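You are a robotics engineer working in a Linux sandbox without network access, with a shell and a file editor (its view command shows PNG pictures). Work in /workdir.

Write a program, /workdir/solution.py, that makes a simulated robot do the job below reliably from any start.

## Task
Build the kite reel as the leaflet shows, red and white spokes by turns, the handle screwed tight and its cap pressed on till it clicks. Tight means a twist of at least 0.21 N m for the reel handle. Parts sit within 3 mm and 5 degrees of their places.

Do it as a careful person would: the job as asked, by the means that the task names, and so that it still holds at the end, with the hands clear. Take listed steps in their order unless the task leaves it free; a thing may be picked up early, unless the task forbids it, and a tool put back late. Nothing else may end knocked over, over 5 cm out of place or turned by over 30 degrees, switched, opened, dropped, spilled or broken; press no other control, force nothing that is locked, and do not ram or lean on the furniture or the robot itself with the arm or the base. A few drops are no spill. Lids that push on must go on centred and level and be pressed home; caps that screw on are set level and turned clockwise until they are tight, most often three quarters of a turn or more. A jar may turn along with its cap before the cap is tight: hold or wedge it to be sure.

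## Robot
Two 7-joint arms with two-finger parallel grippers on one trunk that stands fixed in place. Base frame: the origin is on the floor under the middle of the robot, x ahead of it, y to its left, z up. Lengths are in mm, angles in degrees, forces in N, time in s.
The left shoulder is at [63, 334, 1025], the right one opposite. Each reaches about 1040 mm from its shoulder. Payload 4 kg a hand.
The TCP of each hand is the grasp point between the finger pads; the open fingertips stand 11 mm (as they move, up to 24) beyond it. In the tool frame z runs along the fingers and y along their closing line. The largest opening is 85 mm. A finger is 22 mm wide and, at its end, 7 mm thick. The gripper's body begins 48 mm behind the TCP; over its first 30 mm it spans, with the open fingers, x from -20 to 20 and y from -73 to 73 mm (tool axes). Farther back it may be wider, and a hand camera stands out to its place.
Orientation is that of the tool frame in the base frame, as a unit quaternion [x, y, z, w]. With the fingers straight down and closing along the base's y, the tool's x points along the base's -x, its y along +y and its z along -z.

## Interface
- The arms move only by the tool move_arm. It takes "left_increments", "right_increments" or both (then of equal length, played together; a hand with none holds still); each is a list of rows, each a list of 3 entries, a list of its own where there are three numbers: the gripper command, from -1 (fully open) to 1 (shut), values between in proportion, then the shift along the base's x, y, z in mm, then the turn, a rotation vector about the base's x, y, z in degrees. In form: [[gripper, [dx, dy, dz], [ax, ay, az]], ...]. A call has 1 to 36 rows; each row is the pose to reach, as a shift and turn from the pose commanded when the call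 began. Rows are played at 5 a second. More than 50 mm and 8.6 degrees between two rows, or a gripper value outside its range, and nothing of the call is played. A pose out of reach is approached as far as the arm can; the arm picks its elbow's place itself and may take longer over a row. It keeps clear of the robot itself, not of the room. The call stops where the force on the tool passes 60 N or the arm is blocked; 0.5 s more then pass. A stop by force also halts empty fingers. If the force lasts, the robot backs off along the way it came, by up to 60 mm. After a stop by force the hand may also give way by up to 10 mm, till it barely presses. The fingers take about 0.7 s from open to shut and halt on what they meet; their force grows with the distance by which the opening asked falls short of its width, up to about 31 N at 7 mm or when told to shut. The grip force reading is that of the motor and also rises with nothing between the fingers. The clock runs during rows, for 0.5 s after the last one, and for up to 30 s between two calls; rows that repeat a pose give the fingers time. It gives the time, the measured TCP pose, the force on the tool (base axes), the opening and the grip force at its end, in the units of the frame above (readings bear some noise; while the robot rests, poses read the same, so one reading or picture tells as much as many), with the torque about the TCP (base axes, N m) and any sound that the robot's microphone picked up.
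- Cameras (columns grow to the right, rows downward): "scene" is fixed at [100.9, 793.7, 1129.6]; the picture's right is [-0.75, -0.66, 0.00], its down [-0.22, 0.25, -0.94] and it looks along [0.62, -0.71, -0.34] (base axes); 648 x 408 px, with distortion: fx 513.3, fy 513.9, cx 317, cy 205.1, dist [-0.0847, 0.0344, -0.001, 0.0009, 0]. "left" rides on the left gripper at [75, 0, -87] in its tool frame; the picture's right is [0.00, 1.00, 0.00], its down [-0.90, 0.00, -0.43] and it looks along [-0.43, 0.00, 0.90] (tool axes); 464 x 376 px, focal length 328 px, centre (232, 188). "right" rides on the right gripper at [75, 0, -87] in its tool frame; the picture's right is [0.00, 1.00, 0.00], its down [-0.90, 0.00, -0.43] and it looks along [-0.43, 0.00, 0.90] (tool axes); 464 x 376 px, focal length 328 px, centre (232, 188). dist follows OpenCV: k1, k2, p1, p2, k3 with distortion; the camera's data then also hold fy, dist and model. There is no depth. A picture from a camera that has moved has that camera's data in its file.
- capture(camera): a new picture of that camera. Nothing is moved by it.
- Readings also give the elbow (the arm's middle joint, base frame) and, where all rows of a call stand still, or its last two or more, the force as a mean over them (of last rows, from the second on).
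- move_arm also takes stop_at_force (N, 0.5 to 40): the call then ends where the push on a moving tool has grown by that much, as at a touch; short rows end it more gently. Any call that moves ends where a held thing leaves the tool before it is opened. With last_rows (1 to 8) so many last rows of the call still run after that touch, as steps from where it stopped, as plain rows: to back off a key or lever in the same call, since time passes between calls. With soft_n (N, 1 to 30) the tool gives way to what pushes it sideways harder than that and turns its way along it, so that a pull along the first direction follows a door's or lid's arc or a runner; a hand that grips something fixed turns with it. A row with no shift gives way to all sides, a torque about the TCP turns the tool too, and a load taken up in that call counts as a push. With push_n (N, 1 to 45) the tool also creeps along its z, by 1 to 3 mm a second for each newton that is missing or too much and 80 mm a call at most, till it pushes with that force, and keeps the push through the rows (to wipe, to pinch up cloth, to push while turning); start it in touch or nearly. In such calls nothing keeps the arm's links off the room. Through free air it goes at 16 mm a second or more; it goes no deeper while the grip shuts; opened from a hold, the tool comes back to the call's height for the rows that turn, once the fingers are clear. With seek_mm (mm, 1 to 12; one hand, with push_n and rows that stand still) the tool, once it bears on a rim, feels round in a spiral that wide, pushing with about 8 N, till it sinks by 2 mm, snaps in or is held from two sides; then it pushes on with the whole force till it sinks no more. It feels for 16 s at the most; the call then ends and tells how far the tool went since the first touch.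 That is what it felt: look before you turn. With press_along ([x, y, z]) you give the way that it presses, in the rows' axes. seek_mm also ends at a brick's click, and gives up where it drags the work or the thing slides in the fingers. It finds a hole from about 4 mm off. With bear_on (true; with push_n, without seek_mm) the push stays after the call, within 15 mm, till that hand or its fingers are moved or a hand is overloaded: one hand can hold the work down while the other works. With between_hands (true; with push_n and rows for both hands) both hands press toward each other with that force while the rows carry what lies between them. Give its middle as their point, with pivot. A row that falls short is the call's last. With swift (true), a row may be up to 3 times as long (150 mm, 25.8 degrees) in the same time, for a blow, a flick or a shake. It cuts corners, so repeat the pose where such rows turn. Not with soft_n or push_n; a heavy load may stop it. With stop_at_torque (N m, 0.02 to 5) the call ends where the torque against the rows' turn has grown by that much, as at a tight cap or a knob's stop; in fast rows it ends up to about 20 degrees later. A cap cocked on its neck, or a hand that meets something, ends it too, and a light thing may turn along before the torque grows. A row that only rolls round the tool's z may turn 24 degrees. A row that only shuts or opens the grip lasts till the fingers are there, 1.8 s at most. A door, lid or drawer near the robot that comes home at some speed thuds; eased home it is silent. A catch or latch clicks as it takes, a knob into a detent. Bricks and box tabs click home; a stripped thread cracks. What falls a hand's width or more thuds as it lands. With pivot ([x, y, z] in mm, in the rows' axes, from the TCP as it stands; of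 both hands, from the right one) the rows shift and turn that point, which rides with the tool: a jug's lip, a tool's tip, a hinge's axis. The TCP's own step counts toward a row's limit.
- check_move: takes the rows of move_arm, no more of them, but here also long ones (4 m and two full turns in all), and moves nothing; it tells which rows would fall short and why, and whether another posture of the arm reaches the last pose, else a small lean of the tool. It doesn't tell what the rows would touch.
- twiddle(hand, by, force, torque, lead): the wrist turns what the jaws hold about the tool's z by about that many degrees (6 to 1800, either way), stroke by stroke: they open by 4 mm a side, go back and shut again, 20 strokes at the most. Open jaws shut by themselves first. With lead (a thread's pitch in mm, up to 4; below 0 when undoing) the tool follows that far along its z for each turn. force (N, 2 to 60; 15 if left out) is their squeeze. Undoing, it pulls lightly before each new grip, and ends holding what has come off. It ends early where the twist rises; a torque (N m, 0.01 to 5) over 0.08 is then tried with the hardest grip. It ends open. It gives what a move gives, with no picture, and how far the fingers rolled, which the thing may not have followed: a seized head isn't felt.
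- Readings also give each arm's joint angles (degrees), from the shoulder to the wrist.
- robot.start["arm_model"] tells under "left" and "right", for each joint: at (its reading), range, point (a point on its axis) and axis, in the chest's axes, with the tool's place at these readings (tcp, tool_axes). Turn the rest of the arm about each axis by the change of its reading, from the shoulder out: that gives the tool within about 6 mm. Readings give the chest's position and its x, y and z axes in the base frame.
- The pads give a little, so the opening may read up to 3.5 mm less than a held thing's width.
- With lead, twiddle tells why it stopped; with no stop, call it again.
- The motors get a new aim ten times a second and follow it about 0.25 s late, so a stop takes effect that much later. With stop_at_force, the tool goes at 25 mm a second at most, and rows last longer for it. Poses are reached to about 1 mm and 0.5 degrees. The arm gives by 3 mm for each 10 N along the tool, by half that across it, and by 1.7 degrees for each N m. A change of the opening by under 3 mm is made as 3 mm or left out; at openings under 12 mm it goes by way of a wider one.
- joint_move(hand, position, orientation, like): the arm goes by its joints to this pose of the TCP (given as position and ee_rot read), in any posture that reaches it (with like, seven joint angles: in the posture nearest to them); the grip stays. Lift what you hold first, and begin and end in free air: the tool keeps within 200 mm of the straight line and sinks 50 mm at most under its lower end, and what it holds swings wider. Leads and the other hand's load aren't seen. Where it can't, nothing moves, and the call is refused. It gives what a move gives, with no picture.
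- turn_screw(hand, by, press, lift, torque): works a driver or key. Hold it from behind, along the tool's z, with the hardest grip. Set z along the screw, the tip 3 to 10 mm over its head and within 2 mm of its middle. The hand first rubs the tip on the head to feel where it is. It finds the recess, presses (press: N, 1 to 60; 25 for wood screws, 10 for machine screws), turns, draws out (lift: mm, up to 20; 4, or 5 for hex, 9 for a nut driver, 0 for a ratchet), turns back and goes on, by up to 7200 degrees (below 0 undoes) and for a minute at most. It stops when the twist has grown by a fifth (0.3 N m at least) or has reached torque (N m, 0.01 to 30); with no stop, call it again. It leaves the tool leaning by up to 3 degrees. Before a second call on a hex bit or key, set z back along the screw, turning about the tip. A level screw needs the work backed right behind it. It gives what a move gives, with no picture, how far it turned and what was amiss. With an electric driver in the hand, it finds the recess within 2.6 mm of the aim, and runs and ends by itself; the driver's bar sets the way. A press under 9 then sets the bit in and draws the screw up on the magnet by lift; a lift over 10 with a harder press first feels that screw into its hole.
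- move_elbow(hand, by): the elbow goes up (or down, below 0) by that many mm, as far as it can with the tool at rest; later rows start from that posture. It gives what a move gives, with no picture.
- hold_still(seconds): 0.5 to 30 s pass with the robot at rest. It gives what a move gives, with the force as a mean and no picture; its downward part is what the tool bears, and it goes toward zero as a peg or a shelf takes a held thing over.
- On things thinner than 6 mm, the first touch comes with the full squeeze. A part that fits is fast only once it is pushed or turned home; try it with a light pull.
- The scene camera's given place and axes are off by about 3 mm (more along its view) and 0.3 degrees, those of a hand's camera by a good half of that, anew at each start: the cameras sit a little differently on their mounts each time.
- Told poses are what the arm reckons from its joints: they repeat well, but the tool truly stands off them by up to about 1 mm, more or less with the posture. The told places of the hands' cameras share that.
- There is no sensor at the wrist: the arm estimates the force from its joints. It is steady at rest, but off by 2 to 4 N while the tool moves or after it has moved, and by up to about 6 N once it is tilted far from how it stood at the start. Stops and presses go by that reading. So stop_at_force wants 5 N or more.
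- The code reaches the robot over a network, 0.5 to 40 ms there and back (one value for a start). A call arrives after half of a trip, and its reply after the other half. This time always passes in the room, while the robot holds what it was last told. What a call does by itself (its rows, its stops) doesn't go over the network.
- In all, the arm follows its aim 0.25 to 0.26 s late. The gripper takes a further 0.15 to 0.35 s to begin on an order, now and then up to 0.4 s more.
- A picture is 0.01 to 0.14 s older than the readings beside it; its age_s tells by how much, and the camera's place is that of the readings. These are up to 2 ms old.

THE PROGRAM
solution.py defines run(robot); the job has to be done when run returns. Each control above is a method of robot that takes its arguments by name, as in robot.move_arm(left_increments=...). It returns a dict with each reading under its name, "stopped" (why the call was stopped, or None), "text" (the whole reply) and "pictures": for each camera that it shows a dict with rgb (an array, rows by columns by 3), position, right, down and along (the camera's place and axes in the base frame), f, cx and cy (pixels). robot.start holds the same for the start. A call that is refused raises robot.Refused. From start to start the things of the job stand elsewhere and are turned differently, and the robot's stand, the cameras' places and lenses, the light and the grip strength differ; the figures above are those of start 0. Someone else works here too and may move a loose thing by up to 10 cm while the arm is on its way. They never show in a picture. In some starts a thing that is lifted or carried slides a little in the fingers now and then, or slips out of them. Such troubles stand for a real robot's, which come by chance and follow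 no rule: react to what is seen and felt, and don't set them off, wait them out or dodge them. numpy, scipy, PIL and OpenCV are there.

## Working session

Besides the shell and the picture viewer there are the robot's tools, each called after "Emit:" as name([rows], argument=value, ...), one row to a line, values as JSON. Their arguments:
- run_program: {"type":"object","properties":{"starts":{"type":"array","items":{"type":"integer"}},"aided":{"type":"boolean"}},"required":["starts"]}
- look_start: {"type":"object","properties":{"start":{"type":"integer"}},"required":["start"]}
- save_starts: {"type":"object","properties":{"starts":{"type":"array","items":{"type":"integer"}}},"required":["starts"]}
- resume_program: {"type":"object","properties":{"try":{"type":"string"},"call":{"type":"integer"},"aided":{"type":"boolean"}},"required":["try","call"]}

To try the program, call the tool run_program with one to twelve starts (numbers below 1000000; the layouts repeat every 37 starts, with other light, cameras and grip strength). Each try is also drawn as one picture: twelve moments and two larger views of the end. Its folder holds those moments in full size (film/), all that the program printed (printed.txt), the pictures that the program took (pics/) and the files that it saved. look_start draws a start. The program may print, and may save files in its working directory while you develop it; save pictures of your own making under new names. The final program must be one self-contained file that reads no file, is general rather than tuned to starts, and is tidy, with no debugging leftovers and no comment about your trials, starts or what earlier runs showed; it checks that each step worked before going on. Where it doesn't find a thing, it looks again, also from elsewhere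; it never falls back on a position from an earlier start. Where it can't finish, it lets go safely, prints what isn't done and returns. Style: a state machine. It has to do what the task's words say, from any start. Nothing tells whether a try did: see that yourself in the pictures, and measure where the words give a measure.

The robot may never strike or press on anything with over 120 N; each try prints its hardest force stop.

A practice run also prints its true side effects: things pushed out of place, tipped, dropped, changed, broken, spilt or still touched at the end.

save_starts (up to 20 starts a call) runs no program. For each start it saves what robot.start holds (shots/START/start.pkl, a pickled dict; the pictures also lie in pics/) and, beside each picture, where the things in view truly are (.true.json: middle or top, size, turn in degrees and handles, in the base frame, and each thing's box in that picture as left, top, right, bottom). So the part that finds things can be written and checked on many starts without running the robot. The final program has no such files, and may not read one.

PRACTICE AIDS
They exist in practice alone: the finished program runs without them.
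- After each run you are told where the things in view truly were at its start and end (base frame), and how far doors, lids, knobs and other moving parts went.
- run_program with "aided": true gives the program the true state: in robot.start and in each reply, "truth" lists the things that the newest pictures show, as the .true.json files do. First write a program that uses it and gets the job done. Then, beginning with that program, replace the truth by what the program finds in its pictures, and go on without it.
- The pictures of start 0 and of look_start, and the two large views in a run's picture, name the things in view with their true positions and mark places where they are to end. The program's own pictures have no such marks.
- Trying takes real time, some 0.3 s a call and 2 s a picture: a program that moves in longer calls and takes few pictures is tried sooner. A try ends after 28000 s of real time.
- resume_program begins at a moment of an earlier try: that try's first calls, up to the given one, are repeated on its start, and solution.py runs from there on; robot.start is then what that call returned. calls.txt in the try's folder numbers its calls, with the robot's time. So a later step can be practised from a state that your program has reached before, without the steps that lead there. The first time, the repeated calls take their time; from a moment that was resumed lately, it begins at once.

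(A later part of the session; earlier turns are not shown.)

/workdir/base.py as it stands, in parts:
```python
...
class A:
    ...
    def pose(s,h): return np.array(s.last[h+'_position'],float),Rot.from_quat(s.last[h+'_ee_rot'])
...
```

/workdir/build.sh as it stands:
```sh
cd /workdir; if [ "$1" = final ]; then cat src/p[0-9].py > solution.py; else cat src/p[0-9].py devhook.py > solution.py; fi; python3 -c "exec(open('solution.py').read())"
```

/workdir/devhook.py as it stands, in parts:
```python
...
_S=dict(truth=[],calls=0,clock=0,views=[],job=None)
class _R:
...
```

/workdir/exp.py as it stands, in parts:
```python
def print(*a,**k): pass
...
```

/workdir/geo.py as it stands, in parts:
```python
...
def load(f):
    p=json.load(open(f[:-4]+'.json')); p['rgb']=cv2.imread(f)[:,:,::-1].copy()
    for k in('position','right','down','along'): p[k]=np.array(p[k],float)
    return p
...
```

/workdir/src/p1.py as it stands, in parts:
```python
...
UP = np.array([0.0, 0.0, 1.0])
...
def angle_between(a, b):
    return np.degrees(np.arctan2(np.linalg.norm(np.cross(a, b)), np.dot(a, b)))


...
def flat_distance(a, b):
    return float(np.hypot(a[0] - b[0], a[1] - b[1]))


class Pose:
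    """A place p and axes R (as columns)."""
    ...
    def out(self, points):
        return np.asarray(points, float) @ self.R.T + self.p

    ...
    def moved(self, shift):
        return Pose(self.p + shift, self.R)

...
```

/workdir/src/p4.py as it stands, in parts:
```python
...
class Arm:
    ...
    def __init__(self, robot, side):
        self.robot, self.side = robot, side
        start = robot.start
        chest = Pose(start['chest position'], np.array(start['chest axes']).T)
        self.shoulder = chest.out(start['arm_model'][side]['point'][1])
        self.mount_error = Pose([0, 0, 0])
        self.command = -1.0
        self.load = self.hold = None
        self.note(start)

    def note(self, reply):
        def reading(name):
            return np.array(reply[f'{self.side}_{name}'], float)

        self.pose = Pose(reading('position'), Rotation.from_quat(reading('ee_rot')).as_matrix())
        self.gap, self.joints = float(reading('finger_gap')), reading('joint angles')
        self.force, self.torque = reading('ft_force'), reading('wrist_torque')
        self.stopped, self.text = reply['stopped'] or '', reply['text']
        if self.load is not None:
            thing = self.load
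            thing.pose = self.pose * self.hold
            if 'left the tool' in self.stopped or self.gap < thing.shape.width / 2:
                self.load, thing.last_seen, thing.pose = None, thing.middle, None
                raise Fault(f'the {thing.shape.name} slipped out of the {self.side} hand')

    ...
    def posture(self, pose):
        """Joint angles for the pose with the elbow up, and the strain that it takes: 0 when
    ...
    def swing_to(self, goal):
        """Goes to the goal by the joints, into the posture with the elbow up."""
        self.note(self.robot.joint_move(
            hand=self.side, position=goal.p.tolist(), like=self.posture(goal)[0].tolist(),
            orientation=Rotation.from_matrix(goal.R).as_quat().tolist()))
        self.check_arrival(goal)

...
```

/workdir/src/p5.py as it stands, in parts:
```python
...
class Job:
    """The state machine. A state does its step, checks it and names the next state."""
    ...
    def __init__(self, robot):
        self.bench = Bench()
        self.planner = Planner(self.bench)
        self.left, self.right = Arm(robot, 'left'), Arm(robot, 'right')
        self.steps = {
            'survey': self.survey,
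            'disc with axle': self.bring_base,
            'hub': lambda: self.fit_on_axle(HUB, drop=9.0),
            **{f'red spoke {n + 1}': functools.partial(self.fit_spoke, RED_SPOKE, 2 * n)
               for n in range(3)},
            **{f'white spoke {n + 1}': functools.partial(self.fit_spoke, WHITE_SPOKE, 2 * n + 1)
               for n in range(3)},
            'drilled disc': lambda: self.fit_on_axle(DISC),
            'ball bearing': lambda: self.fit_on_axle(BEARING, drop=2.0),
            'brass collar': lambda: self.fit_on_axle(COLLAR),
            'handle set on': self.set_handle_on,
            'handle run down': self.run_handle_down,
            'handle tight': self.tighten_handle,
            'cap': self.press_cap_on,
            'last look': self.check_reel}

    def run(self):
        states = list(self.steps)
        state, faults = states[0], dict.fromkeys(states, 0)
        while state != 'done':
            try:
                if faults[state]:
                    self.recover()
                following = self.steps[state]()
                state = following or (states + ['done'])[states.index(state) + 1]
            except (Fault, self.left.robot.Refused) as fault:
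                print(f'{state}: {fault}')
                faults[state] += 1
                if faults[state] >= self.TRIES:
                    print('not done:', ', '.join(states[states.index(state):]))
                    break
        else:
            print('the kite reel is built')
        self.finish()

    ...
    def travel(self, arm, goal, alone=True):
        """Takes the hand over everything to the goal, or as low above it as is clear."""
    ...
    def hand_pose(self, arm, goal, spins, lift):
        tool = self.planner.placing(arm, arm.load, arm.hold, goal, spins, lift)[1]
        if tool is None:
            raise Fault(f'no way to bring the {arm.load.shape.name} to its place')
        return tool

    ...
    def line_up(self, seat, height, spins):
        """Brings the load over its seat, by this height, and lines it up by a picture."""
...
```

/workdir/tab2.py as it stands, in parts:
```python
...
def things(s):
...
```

```bash
cd /workdir && sed -n 330,620p src/p5.py; cat dev.py
```

```text
        while len(goals) < 4 and costs.min() < np.inf:
            best = spots[costs.argmin()]
            goals.append((costs.min(), resting_pose(shape, attitude, best)))
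            costs[np.linalg.norm(spots - best, axis=1) < 45] = np.inf
        return goals

    def relay(self, thing):
        """Puts the thing, upright if it can stand, where the left hand can take it."""
        lying = abs(thing.lean - 90) < 45
        choices = []
        if thing.shape not in (RED_SPOKE, WHITE_SPOKE) or not lying:
            choices.append((np.eye(3), (75, 62) if lying else UPRIGHT_TILTS, ANY_SPIN))
        if lying:
            choices += [(lying_attitude(yaw), (90, -90, 110, -110, 70, -70), (0, 180))
                        for yaw in (70, -70)]
        arms = sorted((self.left, self.right), key=lambda arm: flat_distance(arm.shoulder, thing.middle))
        for (attitude, tilts, spins), arm in itertools.product(choices, arms):
            plan = self.planner.plan(arm, thing, tilts, self.free_goals(thing, attitude), spins, 40)
            if plan is not None:
                self.pick(arm, thing, *plan[:3])
                self.put_down(arm, plan[3], spins)
                return
        raise Fault(f'no way to take the {thing.shape.name}')

    def fetch(self, thing, goal, tilts, spins, lift):
        """Gets the thing into the left hand, held so that it can be brought to the goal."""
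        if self.left.load is thing:
            return
        for _ in range(4):
            self.locate(thing)
            self.study(thing)
            plan = self.planner.plan(self.left, thing, tilts, [(0.0, goal)], spins, lift)
            if plan is not None:
                self.pick(self.left, thing, *plan[:3])
                return
            self.relay(thing)
        raise Fault(f'the {thing.shape.name} could not be brought into reach')

    # ---- fitting parts

    def line_up(self, seat, height, spins):
        """Brings the load over its seat, by this height, and lines it up by a picture."""
        arm = self.left
        above = Pose(UP * height)
        for _ in range(3):
            tool = self.hand_pose(arm, self.bench.base.pose * seat, spins, height)
            if flat_distance(tool.p, arm.pose.p) > 6 or angle_between(tool.R[0], arm.pose.R[0]) > 6:
                self.travel(arm, above * tool)
                view = arm.look()
                arm.measure_hold(view)
                self.watch_reel(view)
            else:
                break
        return self.hover(seat, height)

    def seated_hand(self, seat):
        """The hand's pose that seats its load, with no more spin than that takes."""
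        arm = self.left
        goal = self.bench.base.pose * seat
        spin = bearing_of(goal.R.T @ turn_onto(arm.load.pose.axis, UP) @ arm.load.pose.R[:, 0])
        if arm.load.shape.holes:
            spin -= wrap(spin, 60)
        return goal * Pose([0, 0, 0], turn([0, 0, spin])) * arm.hold.inverse()

    def hover(self, seat, height):
        arm = self.left
        goal = self.seated_hand(seat).moved(UP * height)
        if arm.pose.p[2] > goal.p[2] + 25:
            arm.go(Pose([*goal.p[:2], arm.pose.p[2]], goal.R))
            if arm.feel_to(goal):
                raise Fault(f'the {arm.load.shape.name} met something above its place')
            view = arm.look()
            arm.measure_hold(view)
            self.watch_reel(view)
        tool = self.seated_hand(seat)
        if arm.pose.p[2] > tool.p[2] + height + 2:
            arm.go(tool.moved(UP * (height + 2)), 5.0)
        arm.aim(tool.moved(UP * height))
        return tool

    def insert(self, seat, entry, spins, drop=0.0, slack=2.0):
        """Lowers the load, which enters at this height above its seat, until it is home, or is
        to drop the rest of the way. A load that stays up is lined up anew, then felt in."""
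        arm = self.left
        for attempt in range(3):
            tool = self.line_up(seat, entry + 4, spins)
            stages = [(max(entry - 5, drop), 1.5), (drop + 3, 5.0), (drop - 2.5 * (drop < 5), 1.5)]
            for height, step in stages:
                goal = tool.moved(UP * height)
                if arm.pose.p[2] > goal.p[2] + 1 and arm.feel_to(goal, force=9.0, step=step):
                    break
            if arm.pose.p[2] - tool.p[2] > drop + slack and attempt > 0:
                arm.stay(3, push_n=12.0, seek_mm=4.0, press_along=[0, 0, -1])
                if drop + slack < arm.pose.p[2] - tool.p[2] < entry - 3:
                    arm.feel_to(Pose([*arm.pose.p[:2], tool.p[2] + drop - 1], arm.pose.R), force=12.0)
            self.depth = arm.pose.p[2] - tool.p[2]
            if arm.pose.p[2] - tool.p[2] < drop + slack:
                return
            print(f'the {arm.load.shape.name} stays {arm.pose.p[2] - tool.p[2]:.1f} mm above its seat')
            arm.go(Pose([*arm.pose.p[:2], tool.p[2] + entry + 8], arm.pose.R), 8.0)
            view = arm.look()
            arm.measure_hold(view)
            self.watch_reel(view)
        raise Fault(f'the {arm.load.shape.name} does not go home')

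    def seat_miss(self, thing, seat, view):
        """How far above its seat the view shows the thing; infinite if it is not there."""
        others = self.bench.known(thing)
        model = Thing(thing.shape, self.bench.base.pose * seat)
        before = model.pose.p
        model.pose = fit_pose([view], model, others, [0.3, 0.3, 3, 0.3, 0.3, 1], 6.0)
        self.seen = (judge([view], model, others), model.pose.p - before)
        return model.pose.p[2] - before[2] if self.seen[0] > self.bench.LIKELY else np.inf

    def confirm(self, thing, seat):
        """Lets go, backs off and makes sure by a picture that the thing sits in its place."""
        arm = self.left
        self.let_go(arm)
        thing.seat = seat
        self.bench.set_reel(self.bench.base.pose)
        if abs(self.seat_miss(thing, seat, self.look_at_reel())) > 2.5:
            thing.seat = None
            self.lose(thing)
            raise Fault(f'the {thing.shape.name} does not sit in its place')

    def fit(self, thing, seat, entry, tilts, spins, drop=0.0):
        goal = (self.bench.base.pose * seat).moved(UP * drop)
        self.fetch(thing, goal, tilts, spins, entry + 15 - drop)
        self.insert(seat, entry, spins, drop)
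        self.confirm(thing, seat)

    # ---- the steps

    def bring_base(self):
        base, arm = self.bench.base, self.left
        self.locate(base)
        if arm.load is base or flat_distance(base.pose.p, arm.shoulder) > 648:
            goals = self.free_goals(base, base.pose.R)
            if arm.load is None:
                plan = self.planner.plan(arm, base, UPRIGHT_TILTS, goals, ANY_SPIN, 20)
                if plan is None:
                    raise Fault('no way to bring the disc with the axle into reach')
                self.pick(arm, base, *plan[:3])
            self.put_down(arm, goals[0][1], [bearing_of(goals[0][1].R.T @ base.pose.R[:, 0])])
            self.look_at_reel()
            return 'disc with axle'
        return None

    def fit_on_axle(self, shape, drop=0.0):
        height = SEATS[shape]
        self.fit(self.bench.one(shape), Pose(UP * height), AXLE_TIP - height, UPRIGHT_TILTS,
                 HOLE_SPINS if shape.holes else ANY_SPIN, drop)

    def fit_spoke(self, shape, hole):
        loose = [thing for thing in self.bench.things if thing.shape is shape and thing.seat is None]
        thing = min(loose, key=lambda thing: -1 if thing is self.left.load or thing.pose is None
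                    else flat_distance(thing.middle, self.bench.base.middle))
        seat = Pose(SPOKE_CIRCLE * heading(60 * hole) + UP * 5)
        self.fit(thing, seat, 10.0, (*UPRIGHT_TILTS, 50, 62, 75), ANY_SPIN)

    def set_handle_on(self):
        handle, seat = self.bench.one(HANDLE), Pose(UP * (SEATS[HANDLE] + THREAD_LENGTH))
        entry = AXLE_TIP - seat.p[2]
        self.fetch(handle, self.bench.base.pose * seat, (0,), ANY_SPIN, entry + 15)
        self.insert(seat, entry, ANY_SPIN)
        self.left.open_to(HANDLE.width + 12)
        handle.seat = seat

    def take_handle(self, roll):
        """Puts the open left hand round the handle, its wrist rolled to this angle."""
        arm, handle = self.left, self.bench.one(HANDLE)
        held_at = handle.pose.out(UP * (HANDLE.grip_height + HANDLE.grip_depth))
        goal = Pose(held_at, turn_onto(arm.pose.axis, -UP) @ arm.pose.R)
        if flat_distance(arm.pose.p, held_at) > 5 or abs(arm.pose.p[2] - held_at[2]) > 12:
            arm.open_to(HANDLE.width + 24)
            goal = Pose(held_at, tool_axes(arm.azimuth(held_at)))
            self.travel(arm, goal)
            self.watch_reel(arm.look())
            if arm.feel_to(Pose([*handle.pose.p[:2], held_at[2]], goal.R)):
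                raise Fault('the fingers met the handle')
        arm.roll(roll - arm.joints[6])
        arm.aim(Pose([*handle.pose.p[:2], held_at[2]], turn_onto(arm.pose.axis, -UP) @ arm.pose.R), 0.7)

    def handle_height(self):
        """Looks at the reel and the handle from where the open hand stands. Gives how far the
        handle has still to go down, and how far the reel has turned."""
        bench, handle = self.bench, self.bench.one(HANDLE)
        view, before = self.left.look(), bench.base.pose
        self.watch_reel(view)
        miss = self.seat_miss(handle, handle.seat, view)
        if miss == np.inf:
            raise Fault('the handle is not to be seen on the axle')
        handle.seat = handle.seat.moved(UP * miss)
        bench.set_reel(bench.base.pose)
        return handle.seat.p[2] - SEATS[HANDLE], turn_of(bench.base.pose.R @ before.R.T)[2]

    def run_handle_down(self):
        """Turns the handle clockwise, stroke by stroke, until the reel turns along with it."""
        arm = self.left
        for _ in range(10):
            self.take_handle(-135)
            arm.shut()
            arm.roll(270)
            arm.open_to(HANDLE.width + 12)
            to_go, turned = self.handle_height()
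            self.progress = (to_go, turned)
            if to_go < 1.5 and abs(turned) > 8:
                return
        raise Fault('the handle does not go down')

    def hold_reel(self):
        """Presses a fingertip of the right hand on the upper disc, so that it cannot turn."""
        arm, disc = self.right, self.bench.disc
        facing = arm.azimuth(disc.middle)
        axes = tool_axes(facing, 60)
        spot = disc.pose.out(UP * DISC.holes[1]) - 70 * heading(facing)
        touch = Pose(spot - axes @ [-11, 0, finger_length(0)], axes)
        arm.shut()
        self.travel(arm, touch.moved(UP * 15 - 80 * heading(facing)), alone=False)
        arm.go(touch.moved(UP * 15), 15.0)
        if not arm.feel_to(touch.moved(UP * -8), force=7.0, step=2.0):
            raise Fault('the right hand found nothing to hold down')
        arm.stay(6, push_n=28.0, bear_on=True, press_along=[0, 0, -1])

    def release_reel(self):
        arm = self.right
        arm.send([[arm.command, [0, 0, z], [0, 0, 0]] for z in (10, 20, 30)])
        arm.go(arm.pose.moved(-80 * heading(arm.azimuth(arm.pose.p))), 20.0)
        self.park(arm)

    def tighten_handle(self):
        """With the reel held down, twists the handle until the pads slip on it."""
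        arm = self.left
        across = arm.posture(Pose(arm.pose.p, tool_axes(self.right.azimuth(arm.pose.p))))[0][6]
        self.take_handle(across - 16)
        self.hold_reel()
        twists = []
        for _ in range(8):
            arm.shut()
            loaded = []
            for _ in range(4):
                arm.roll(8)
                loaded.append(arm.torque[2])
            arm.open_to(HANDLE.width + 12)
            free = [arm.torque[2]]
            to_go, turned = self.handle_height()
            self.take_handle(across - 16)
            twists.append((np.mean(loaded), np.mean(free), turned))
            self.progress = (to_go, turned, loaded, free)
            if len(twists) >= 3:
                break
        self.release_reel()

    def press_cap_on(self):
        arm, cap, seat = self.left, self.bench.one(CAP), Pose(UP * SEATS[CAP])
        entry = SEATS[HANDLE] + HANDLE.height - SEATS[CAP]
        if arm.load is None:
            arm.rise(45)
        self.fetch(cap, self.bench.base.pose * seat, UPRIGHT_TILTS, ANY_SPIN, entry + 15)
        tool = self.line_up(seat, entry + 4, ANY_SPIN)
        arm.feel_to(tool.moved(UP * -7), force=20.0, step=1.5)
        self.depth = arm.pose.p[2] - tool.p[2], arm.text
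        self.confirm(cap, seat)

    def check_reel(self):
        pass

    def recover(self):
        for arm in (self.right, self.left):
            if arm.load is None and arm.pose.p[2] < self.bench.board_top + 240:
                if arm.command > 0 and arm.gap > 3:
                    arm.open_to(arm.gap + 14)

    def finish(self):
        for arm in (self.left, self.right):
            self.park(arm)


def run(robot):
    Job(robot).run()
import pickle,json,glob,sys,time
import numpy as np, cv2
np.set_printoptions(precision=2,suppress=True,linewidth=200)
exec(''.join(open(f).read() for f in sorted(glob.glob('/workdir/src/p[0-9].py'))))
from geo import save
CAM_IN_TOOL=Pose([75,0,-87],Rotation.from_matrix(np.array([[0,1,0],[-0.9034,0,-0.4288],[-0.4288,0,0.9034]]).T).as_matrix())
def loadview(f,gap=85,err=Pose([0,0,0])):
    p=json.load(open(f[:-4]+'.json')); p['rgb']=cv2.imread(f)[:,:,::-1].copy()
    v=View(p,'left' if 'left' in f else 'right',None,gap,err); v.tool=v.told*CAM_IN_TOOL.inverse(); v.raw=p['rgb']; return v
def overlay(v,things,k=3,crop=None,others=(),gamma=0.7,pad=20):
    im=cv2.resize((255*(v.raw/255.)**gamma).astype(np.uint8),None,fx=k,fy=k,interpolation=cv2.INTER_CUBIC)
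    allp=[]
    for t in things:
        pts,n,e=v.outline(t,[o for o in list(things)+list(others) if o is not t])
        px=v.project(t.pose.out(pts)); allp.append(px)
        for q in px: cv2.circle(im,tuple(np.round((q+.5)*k-.5).astype(int)),1 if k>1 else 0,(0,255,0),-1)
    if crop:
        px=np.concatenate(allp)
        if len(px)==0: return im[:10,:10]
        c=(px.min(0)+px.max(0))/2*k; x0=int(np.clip(c[0]-crop/2,0,max(0,im.shape[1]-crop))); y0=int(np.clip(c[1]-crop/2,0,max(0,im.shape[0]-crop)))
        im=im[y0:y0+crop,x0:x0+crop]
    return im
SH={'reel disc with axle':BASE,'reel hub':HUB,'drilled reel disc':DISC,'ball bearing':BEARING,'brass collar':COLLAR,'red spoke':RED_SPOKE,'white spoke':WHITE_SPOKE,'reel handle':HANDLE,'handle cap':CAP}
def resid(views,t,others=()):
    out={}
    for v in views:
        pts,n,e=v.outline(t,others,spacing=2)
        if len(pts)==0: continue
        o,s=v.edge_peaks(v.project(t.pose.out(pts)),n,3)
        w=s*np.exp(-.5*(o/1.5)**2); k=w.argmax(1); i=np.arange(len(k))
        # sign: radial outward
        rad=pts.copy(); rad[:,2]=0
        hole=e==-1
        if hole.any():
            a=np.round(np.arctan2(rad[hole,1],rad[hole,0])/(np.pi/3))*np.pi/3; rad[hole]-=ring(62.,0.,a)
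        rad=unit(rad)
        dr=((v.project(t.pose.out(pts+.1*rad))-v.project(t.pose.out(pts)))*n).sum(1)/.1
        dz=((v.project(t.pose.out(pts+.1*UP))-v.project(t.pose.out(pts)))*n).sum(1)/.1
        for ee in np.unique(e):
            m=e==ee; out.setdefault(ee,[]).append(np.c_[dr[m],dz[m],o[i,k][m],w[i,k][m]])
    for ee in sorted(out):
        d=np.concatenate(out[ee]); A=d[:,:2]*d[:,3:]; b=d[:,2]*d[:,3]
        if ee%2 and ee>0: A[:,1]=0
        x=np.linalg.solve(A.T@A+np.eye(2)*2,A.T@b)
        print('  ', 'holes' if ee<0 else (('side' if ee%2 else 'ring'),tuple(t.shape.corners[ee//2].tolist())),len(d),'str %.2f'%d[:,3].mean(),'dr,dz',x)
def dataset(pat='runs/0[12][09]_start1*/data.pkl'):
    for f in sorted(glob.glob(pat)):
        D=pickle.load(open(f,'rb')); V=[]; T={}
        for d in D:
            v=View(d['pic'],d['hand'],Pose(d['pos'],Rotation.from_quat(d['rot']).as_matrix()),d['gap'],Pose([0,0,0])); v.raw=d['pic']['rgb']; v.hand=d['hand']; V.append(v)
            for t in d['truth'] or []:
                if t['name'] in SH: T[(t['name'],round(t['centre'][1]/24) if 'spoke' in t['name'] else 0)]=t
        yield f.split('/')[1],V,list(T.values())
def truething(t):
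    s=SH[t['name']]; c=np.array(t['centre'])
    if t['tilt']<3: return Thing(s,Pose([c[0],c[1],t['foot_top_z'][0]],turn([0,0,t['yaw']])))
    R=turn([0,0,t['yaw']])@turn([0,t['tilt'],0])
    return Thing(s,Pose(c-R@s.middle,R))
```

```bash
cd /workdir && python3 -c "
import pickle,glob,numpy as np
np.set_printoptions(precision=2,suppress=True,linewidth=200)
f=sorted(glob.glob('shots/*/start.pkl'))[0]; s=pickle.load(open(f,'rb')); print(f,s.keys())
for side in ('left','right'):
    print(side)
    for k,v in s['arm_model'][side].items(): print('  ',k,np.array(v).tolist())
print(s['text'])
"; ls runs | tail -5; ls shots | head -50
```

```text
shots/0/start.pkl dict_keys(['stopped', 'text', 'clock', 'left_position', 'left_ee_rot', 'left_ft_force', 'left_wrist_torque', 'left_finger_gap', 'left_gripper_force', 'left_joint angles', 'left_elbow', 'right_position', 'right_ee_rot', 'right_ft_force', 'right_wrist_torque', 'right_finger_gap', 'right_gripper_force', 'right_joint angles', 'right_elbow', 'chest position', 'chest axes', 'pictures', 'arm_model'])
left
   at [34.3, 21.61, 75.71, 92.58, -21.09, 82.38, -136.66]
   range [[-175.0, 175.0], [-126.0, 126.0], [-175.0, 175.0], [2.0, 145.0], [-175.0, 175.0], [-117.0, 117.0], [-175.0, 175.0]]
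   point [[60.0, 330.0, -128.4], [63.0, 334.4, 0.0], [130.6, 296.0, 195.6], [198.5, 247.8, 388.9], [352.7, 385.0, 359.0], [429.2, 456.9, 344.9], [429.3, 456.8, 177.5]]
   axis [[0.0, 0.0, -1.0], [0.5635, 0.8261, 0.0], [0.3043, -0.2076, 0.9297], [-0.6052, 0.7116, 0.357], [0.7212, 0.6799, -0.1326], [-0.6859, 0.7277, 0.0004], [-0.0003, 0.0003, -1.0]]
   slides [False, False, False, False, False, False, False]
   tcp [429.2, 456.9, 35.4]
   tool_axes [[-1.0, 0.0005, 0.0003], [0.0005, 1.0, 0.0003], [-0.0003, 0.0003, -1.0]]
right
   at [25.0, 24.17, -12.82, 79.38, 5.22, 76.97, 142.01]
   range [[-175.0, 175.0], [-126.0, 126.0], [-175.0, 175.0], [2.0, 145.0], [-175.0, 175.0], [-117.0, 117.0], [-175.0, 175.0]]
   point [[60.0, -330.0, -128.4], [62.3, -334.9, 0.0], [143.0, -304.2, 191.9], [217.3, -262.7, 384.5], [373.7, -132.8, 338.3], [455.0, -69.2, 314.5], [454.8, -68.6, 147.1]]
   axis [[0.0, 0.0, 1.0], [-0.4227, 0.9063, 0.0], [-0.371, -0.1731, -0.9123], [-0.5956, 0.7981, 0.0908], [-0.7686, -0.5991, 0.2243], [-0.6144, 0.789, 0.0022], [0.0005, -0.0025, 1.0]]
   slides [False, False, False, False, False, False, False]
   tcp [454.8, -68.3, 5.0]
   tool_axes [[-1.0, 0.0015, 0.0005], [0.0015, 1.0, 0.0025], [-0.0005, 0.0025, -1.0]]
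clock: 0.0
left_position: [429.2, 456.9, 1060.3]
left_ee_rot: [0.0, 1.0, 0.0, 0.0]
left_ft_force: [0.0, 0.0, 0.0]
left_wrist_torque: [0.0, 0.0, 0.0]
left_finger_gap: 85.3
left_gripper_force: 0.0
left_joint angles: [34.3, 21.6, 75.7, 92.6, -21.1, 82.4, -136.7]
left_elbow: [199.2, 248.0, 1413.9]
right_position: [454.9, -68.3, 1029.7]
right_ee_rot: [0.001, 1.0, 0.001, 0.0]
right_ft_force: [0.0, 0.0, 0.0]
right_wrist_torque: [0.0, 0.0, 0.0]
right_finger_gap: 85.3
right_gripper_force: 0.0
right_joint angles: [25.0, 24.2, -12.8, 79.4, 5.2, 77.0, 142.0]
right_elbow: [216.9, -262.8, 1409.0]
chest position: [-0.0, -0.0, 1025.0]
chest axes: [[1.0, 0.0, 0.0], [0.0, 1.0, 0.0], [0.0, 0.0, 1.0]]
020_start129
020_start130
020_start133
020_start134
020_start146
0
1
10
11
12
13
14
15
16
17
18
19
2
20
21
22
23
24
25
26
27
28
29
3
30
31
32
33
34
35
36
37
38
4
46
5
6
7
8
9
```

```bash
cd /workdir && python3 - <<'E'
import re
p='src/p4.py'; s=open(p).read()
s=s.replace("""        self.shoulder = chest.out(start['arm_model'][side]['point'][1])
""","""        self.shoulder = chest.out(start['arm_model'][side]['point'][1])
        self.senses = np.where(np.arange(7) % 2, 1, 1 if side == 'left' else -1)
""")
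s=s.replace("""        self.gap, self.joints = float(reading('finger_gap')), reading('joint angles')
""","""        self.gap, self.joints = float(reading('finger_gap')), reading('joint angles') * self.senses
""")
s=s.replace("""            hand=self.side, position=goal.p.tolist(), like=self.posture(goal)[0].tolist(),
            orientation=Rotation.from_matrix(goal.R).as_quat().tolist()))""","""            hand=self.side, position=goal.p.tolist(),
            orientation=Rotation.from_matrix(goal.R).as_quat().tolist(),
            like=(self.posture(goal)[0] * self.senses).tolist()))""")
open(p,'w').write(s)
E
sh build.sh
```

```text
(no output)
```

Emit:
run_program(starts=[37], aided=true)

```text
start 37: the program ran to its end; ended at 114 s after 58 calls; force stops 0; side effects: reel hub is still touched; picture: runs/021_start37/film.png
truly, at the start (base frame, mm): reel disc with axle middle [633.0, 148.0, 813.0], turned 1.0 degrees; reel hub middle [524.0, 453.0, 776.0], turned 42.0 degrees; drilled reel disc middle [623.0, -40.0, 757.0], turned -88.0 degrees; ball bearing middle [532.0, 353.0, 748.0], turned 68.0 degrees; brass collar middle [568.0, 435.0, 750.0], turned -90.0 degrees; red spoke middle [653.0, 495.0, 787.0], turned -90.0 degrees; white spoke middle [653.0, 447.0, 787.0], turned -90.0 degrees; red spoke middle [653.0, 303.0, 787.0], turned -90.0 degrees; white spoke middle [653.0, 399.0, 787.0], turned -90.0 degrees; red spoke middle [653.0, 351.0, 787.0], turned -90.0 degrees; white spoke middle [653.0, 255.0, 787.0], turned -90.0 degrees; reel handle middle [581.0, -284.0, 760.0], turned 90.0 degrees; handle cap middle [548.0, -234.0, 752.0], turned -179.0 degrees; reel parts board middle [688.0, 120.0, 745.0], turned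 -90.0 degrees
truly, at the end (base frame, mm): reel disc with axle middle [633.0, 148.0, 813.0], turned 1.0 degrees; reel hub middle [442.0, 506.0, 997.0], turned 27.0 degrees; drilled reel disc middle [623.0, -40.0, 757.0], turned -88.0 degrees; ball bearing middle [532.0, 353.0, 748.0], turned 68.0 degrees; brass collar middle [568.0, 435.0, 750.0], turned -90.0 degrees; red spoke middle [653.0, 495.0, 787.0], turned -90.0 degrees; white spoke middle [653.0, 447.0, 787.0], turned -90.0 degrees; red spoke middle [653.0, 303.0, 787.0], turned -90.0 degrees; white spoke middle [653.0, 399.0, 787.0], turned -90.0 degrees; red spoke middle [653.0, 351.0, 787.0], turned -90.0 degrees; white spoke middle [653.0, 255.0, 787.0], turned -90.0 degrees; reel handle middle [573.0, -282.0, 760.0], turned 169.0 degrees; handle cap middle [548.0, -234.0, 752.0], turned -179.0 degrees
== survey #0 t=0 real=0
   #30 calibrate ('right', [2.18, 0.96, 1.23, 0.04, 0.07, -0.03, -0.83, -2.83, 0.0, -0.02, 0.01, 0.03], 'err[ 0.2 -0.3  0. ] lean 0.0/0 spin 0.0')
   #43 calibrate ('left', [0.96, 0.85, 1.04, 0.11, -0.04, -0.02, -0.52, -0.4, 0.0, -0.01, 0.03, -0.37], 'err[ 0.2 -0.7 -0.5] lean 0.0/0 spin -0.4')
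== disc with axle #43 t=91 real=148
== hub #43 t=91 real=148
   #50 study hub err[ 0.1 -0.7  0.5] lean 0.0/0
   #57 pick left hub at [524.3 452.1 814.1] tilt 0 J7 -35 gap 31.9 hold [ 0.4  0.  69.1] err[0.5 0.2 1.5] lean 0.1/0
hub: no way to bring the hub to its place
== hub #57 t=110 real=179
hub: no way to bring the hub to its place
== hub #57 t=110 real=179
hub: no way to bring the hub to its place
== hub #57 t=110 real=179
hub: no way to bring the hub to its place
== hub #57 t=110 real=179
hub: no way to bring the hub to its place
== hub #57 t=110 real=179
hub: no way to bring the hub to its place
== hub #57 t=110 real=179
hub: no way to bring the hub to its place
not done: hub, red spoke 1, red spoke 2, red spoke 3, white spoke 1, white spoke 2, white spoke 3, drilled disc, ball bearing, brass collar, handle set on, handle run down, handle tight, cap, last look
end #58 t=114 real=187
```

```bash
cd /workdir && python3 - <<'E'
p='src/p5.py'; s=open(p).read()
s=s.replace("""    def line_up(self, seat, height, spins):
        \"\"\"Brings the load over its seat, by this height, and lines it up by a picture.\"\"\"
        arm = self.left
        above = Pose(UP * height)
        for _ in range(3):
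            tool = self.hand_pose(arm, self.bench.base.pose * seat, spins, height)
            if flat_distance(tool.p, arm.pose.p) > 6 or angle_between(tool.R[0], arm.pose.R[0]) > 6:
                self.travel(arm, above * tool)
""","""    def line_up(self, seat, height, spins, drop=0.0):
        \"\"\"Brings the load over its seat, by this height, and lines it up by a picture.\"\"\"
        arm = self.left
        for _ in range(3):
            goal = (self.bench.base.pose * seat).moved(UP * drop)
            tool = self.hand_pose(arm, goal, spins, height - drop)
            if flat_distance(tool.p, arm.pose.p) > 6 or angle_between(tool.R[0], arm.pose.R[0]) > 6:
                self.travel(arm, tool.moved(UP * (height - drop)))
""")
s=s.replace("tool = self.line_up(seat, entry + 4, spins)","tool = self.line_up(seat, entry + 4, spins, drop)")
s=s.replace("""        state, faults = states[0], dict.fromkeys(states, 0)
""","""        state, faults = self.state, dict.fromkeys(states, 0)
""")
s=s.replace("""        self.steps = {
""","""        self.state = 'survey'
        self.steps = {
""")
open(p,'w').write(s)

p='devhook.py'; s=open(p).read()
i=s.index('def run(robot):')
s=s[:i]+'''def _P(p): return None if p is None else (p.p,p.R)
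def _Q(p): return None if p is None else Pose(*p)
def _save(j,n):
    b=j.bench
    d=dict(state=n,calls=_S['calls'],start=_S['start'],things=[(_P(t.pose),_P(t.seat),t.last_seen) for t in b.things],board=_P(b.board),top=b.board_top,
      arms=[(_P(a.mount_error),a.command,a.load and b.things.index(a.load),_P(a.hold)) for a in (j.left,j.right)],truth=_S['truth'])
    _pk.dump(d,open('state_%d.pkl'%_S['calls'],'wb'))
def run(robot):
    t0=_tm.time(); r=_R(robot); d=None
    if robot.start['clock']>0:
        d=_pk.load(open(open('/workdir/resume.txt').read().strip(),'rb'))
        r.start={**d['start'],**robot.start}; _S['calls']=d['calls']; _S['truth']=d['truth']
    _S['start']={k:v for k,v in r.start.items() if k not in('pictures','truth')}
    j=_S['job']=Job(r)
    if d:
        b=j.bench; j.state=d['state']; b.board=_Q(d['board']); b.board_top=d['top']
        for t,(p,s,l) in zip(b.things,d['things']): t.pose,t.seat,t.last_seen=_Q(p),_Q(s),l
        for a,(m,c,l,h) in zip((j.left,j.right),d['arms']): a.mount_error,a.command,a.load,a.hold=_Q(m),c,None if l is None else b.things[l],_Q(h)
    for n,f in list(j.steps.items()):
        def g(n=n,f=f):
            print('== %s #%d t=%.0f real=%.0f'%(n,_S['calls'],_S['clock'],_tm.time()-t0))
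            _pk.dump(_S['views'],open('views.pkl','wb')); _save(j,n)
            return f()
        j.steps[n]=g
    try: j.run()
    except Exception: print(_tb.format_exc())
    print('end #%d t=%.0f real=%.0f'%(_S['calls'],_S['clock'],_tm.time()-t0))
    _pk.dump(_S['views'],open('views.pkl','wb'))
'''
open(p,'w').write(s)
E
sh build.sh; cat runs/021_start37/calls.txt | cut -c1-150; ls runs/021_start37 runs/021_start37/pics
```

```text
1 10.2 s joint_move
2 16.7 s joint_move
3 19.1 s joint_move
4 20.0 s move_arm
5 20.9 s move_arm
6 20.9 s capture
7 22.7 s move_arm
8 22.7 s capture
9 24.5 s move_arm
10 24.5 s capture
11 28.0 s move_arm
12 31.6 s joint_move
13 32.6 s move_arm
14 33.5 s move_arm
15 33.5 s capture
16 35.5 s move_arm
17 35.5 s capture
18 37.2 s move_arm
19 37.3 s capture
20 38.8 s move_arm
21 58.3 s check_move
22 61.8 s move_arm
23 65.3 s move_arm
24 65.4 s capture
25 67.3 s move_arm
26 68.2 s move_arm
27 68.2 s capture
28 70.5 s move_arm
29 71.4 s move_arm
30 71.4 s capture
31 71.7 s check_move
32 75.2 s move_arm
33 78.7 s move_arm
34 78.8 s check_move
35 81.9 s move_arm
36 84.8 s move_arm
37 84.8 s capture
38 86.7 s move_arm
39 87.6 s move_arm
40 87.6 s capture
41 89.9 s move_arm
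42 90.8 s move_arm
43 90.8 s capture
44 91.3 s check_move
45 94.2 s move_arm
46 97.1 s move_arm
47 98.1 s move_arm
48 98.1 s capture
49 100.6 s move_arm
50 100.6 s capture
51 103.0 s move_arm
52 105.3 s move_arm
53 105.4 s capture
54 106.3 s move_arm
55 108.5 s move_arm
56 108.5 s capture
57 109.9 s move_arm
58 114.0 s move_arm
runs/021_start37:
calls.txt
film
film.png
pics
printed.txt
solution.py
views.pkl

runs/021_start37/pics:
000_left.json
000_left.png
000_right.json
000_right.png
000_scene.json
000_scene.png
008_right.json
008_right.png
011_right.json
011_right.png
013_right.json
013_right.png
020_left.json
020_left.png
022_left.json
022_left.png
024_left.json
024_left.png
032_right.json
032_right.png
035_right.json
035_right.png
039_right.json
039_right.png
048_left.json
048_left.png
051_left.json
051_left.png
055_left.json
055_left.png
061_left.json
061_left.png
063_left.json
063_left.png
067_left.json
067_left.png
071_left.json
071_left.png
```

Emit:
run_program(starts=[37], aided=true)

```text
start 37: the program ran to its end; ended at 500 s after 334 calls; force stops 0; side effects: none; picture: runs/022_start37/film.png
truly, at the start (base frame, mm): reel disc with axle middle [633.0, 148.0, 813.0], turned 1.0 degrees; reel hub middle [524.0, 453.0, 776.0], turned 42.0 degrees; drilled reel disc middle [623.0, -40.0, 757.0], turned -88.0 degrees; ball bearing middle [532.0, 353.0, 748.0], turned 68.0 degrees; brass collar middle [568.0, 435.0, 750.0], turned -90.0 degrees; red spoke middle [653.0, 495.0, 787.0], turned -90.0 degrees; white spoke middle [653.0, 447.0, 787.0], turned -90.0 degrees; red spoke middle [653.0, 303.0, 787.0], turned -90.0 degrees; white spoke middle [653.0, 399.0, 787.0], turned -90.0 degrees; red spoke middle [653.0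, 351.0, 787.0], turned -90.0 degrees; white spoke middle [653.0, 255.0, 787.0], turned -90.0 degrees; reel handle middle [581.0, -284.0, 760.0], turned 90.0 degrees; handle cap middle [548.0, -234.0, 752.0], turned -179.0 degrees; reel parts board middle [688.0, 120.0, 745.0], turned -90.0 degrees
truly, at the end (base frame, mm): reel disc with axle middle [621.0, 151.0, 813.0], turned -2.0 degrees; reel hub middle [621.0, 151.0, 791.0], turned 24.0 degrees; drilled reel disc middle [623.0, -40.0, 757.0], turned -88.0 degrees; ball bearing middle [532.0, 353.0, 748.0], turned 68.0 degrees; brass collar middle [568.0, 435.0, 750.0], turned -90.0 degrees; red spoke middle [588.0, 98.0, 791.0], turned -123.0 degrees; white spoke middle [650.0, 96.0, 791.0], turned -116.0 degrees; red spoke middle [683.0, 148.0, 791.0], turned -62.0 degrees; white spoke middle [559.0, 153.0, 791.0], turned -152.0 degrees; red spoke middle [592.0, 205.0, 791.0], turned -153.0 degrees; white spoke middle [654.0, 203.0, 791.0], turned -63.0 degrees; reel handle middle [577.0, -283.0, 760.0], turned 171.0 degrees; handle cap middle [548.0, -234.0, 752.0], turned -179.0 degrees
3: the white spoke does not sit in its place
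== white spoke 3 #265 t=400 real=969
   #270 spot white spoke err[ 0.2 -0.5 -4.5] lean 0.0/0
   #278 pick left white spoke at [654.1  93.9 821.4] tilt 0 J7 -22 gap 17.5 hold [-0.3 -0.  77.1] err[-5.   1.1 -5.2] lean 0.2/1
   #280 measure_hold x [ 2.3  0.5 -1.8  0.1  1.6 -0. ] judge 0.22 -> 0.50 hold [ 3.8  0.3 75.3] err[-1.8  0.5 -3.6] lean 1.2/0
   #280 watch_reel [627.3 147.1 744.2] -3.5 err[-0.7  0.1 -0.3] lean 0.0/0 spin -3.5
   #282 measure_hold x [ 1.3  0.2 -3.5  0.1 -0.7  0. ] judge 0.36 -> 0.46 hold [ 4.3  0.2 71.8] err[-0.3  0.   0.8] lean 0.6/1
   #282 watch_reel [627.2 147.2 744.6] -1.1 err[-0.8  0.2  0.1] lean 0.0/0 spin -1.1
   #287 insert depth 0.0 F [ 0.1 -1.3  6.6]
   #290 watch_reel [627.2 146.8 744.1] 3.0 err[ 0.2 -0.2 -0.4] lean 0.0/0 spin 3.0
   #290 seat_miss white spoke 0.11 [-0.5 -0.   1.5]
white spoke 3: the white spoke does not sit in its place
== white spoke 3 #291 t=433 real=1058
   #296 spot white spoke err[-1.3 -2.6 -4.5] lean 0.0/0
   #304 pick left white spoke at [653.3  94.4 820.6] tilt 0 J7 -20 gap 17.9 hold [-0.7  0.  76.2] err[-5.   1.6 -5.1] lean 0.2/0
   #306 measure_hold x [ 3.3  0.6 -3.5 -0.3  1.1 -0. ] judge 0.27 -> 0.49 hold [ 3.8  1.1 72.6] err[-1.4 -0.1 -0.7] lean 1.1/0
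   #306 watch_reel [626.4 147.3 744.4] -0.8 err[-0.6  0.3 -0.1] lean 0.0/0 spin -0.8
   #308 measure_hold x [ 1.7 -0.1 -2.2 -0.  -0.5 -0. ] judge 0.41 -> 0.43 hold [ 3.8  1.1 72.6] err[-1.5 -0.2 -0.5] lean 0.2/1
   #308 watch_reel [626.6 147.2 744.5] -3.9 err[-0.4  0.2 -0. ] lean 0.0/0 spin -3.9
the white spoke stays 3.0 mm above its seat
white spoke 3: the left arm did not get to [654.  92. 840.] 
== white spoke 3 #314 t=463 real=1144
the white spoke stays 3.3 mm above its seat
   #323 measure_hold x [ 0.5 -0.  -0.4  0.1  3.8 -0.1] judge 0.27 -> 0.36 hold [ 8.4  0.6 71.8] err[ 1.2 -0.2 -5.7] lean 4.4/5
   #323 watch_reel [626.  147.7 744.7] -0.6 err[ 0.  -0.3  0.2] lean 0.0/0 spin 0.4
      #329 stopped in row 3 (left hand): it sank and bears again, or is held from two sides; the commanded pose is now the measured one
   #329 insert depth -5.6 F [ 0.5 -0.5  1.8]
   #332 watch_reel [620.8 150.3 744.2] -6.1 err[-0.2 -0.7 -0.3] lean 0.0/0 spin -4.1
   #332 seat_miss white spoke 0.06 [ 0.1  0.  -1.4]
white spoke 3: the white spoke does not sit in its place
not done: white spoke 3, drilled disc, ball bearing, brass collar, handle set on, handle run down, handle tight, cap, last look
end #334 t=500 real=1297
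```

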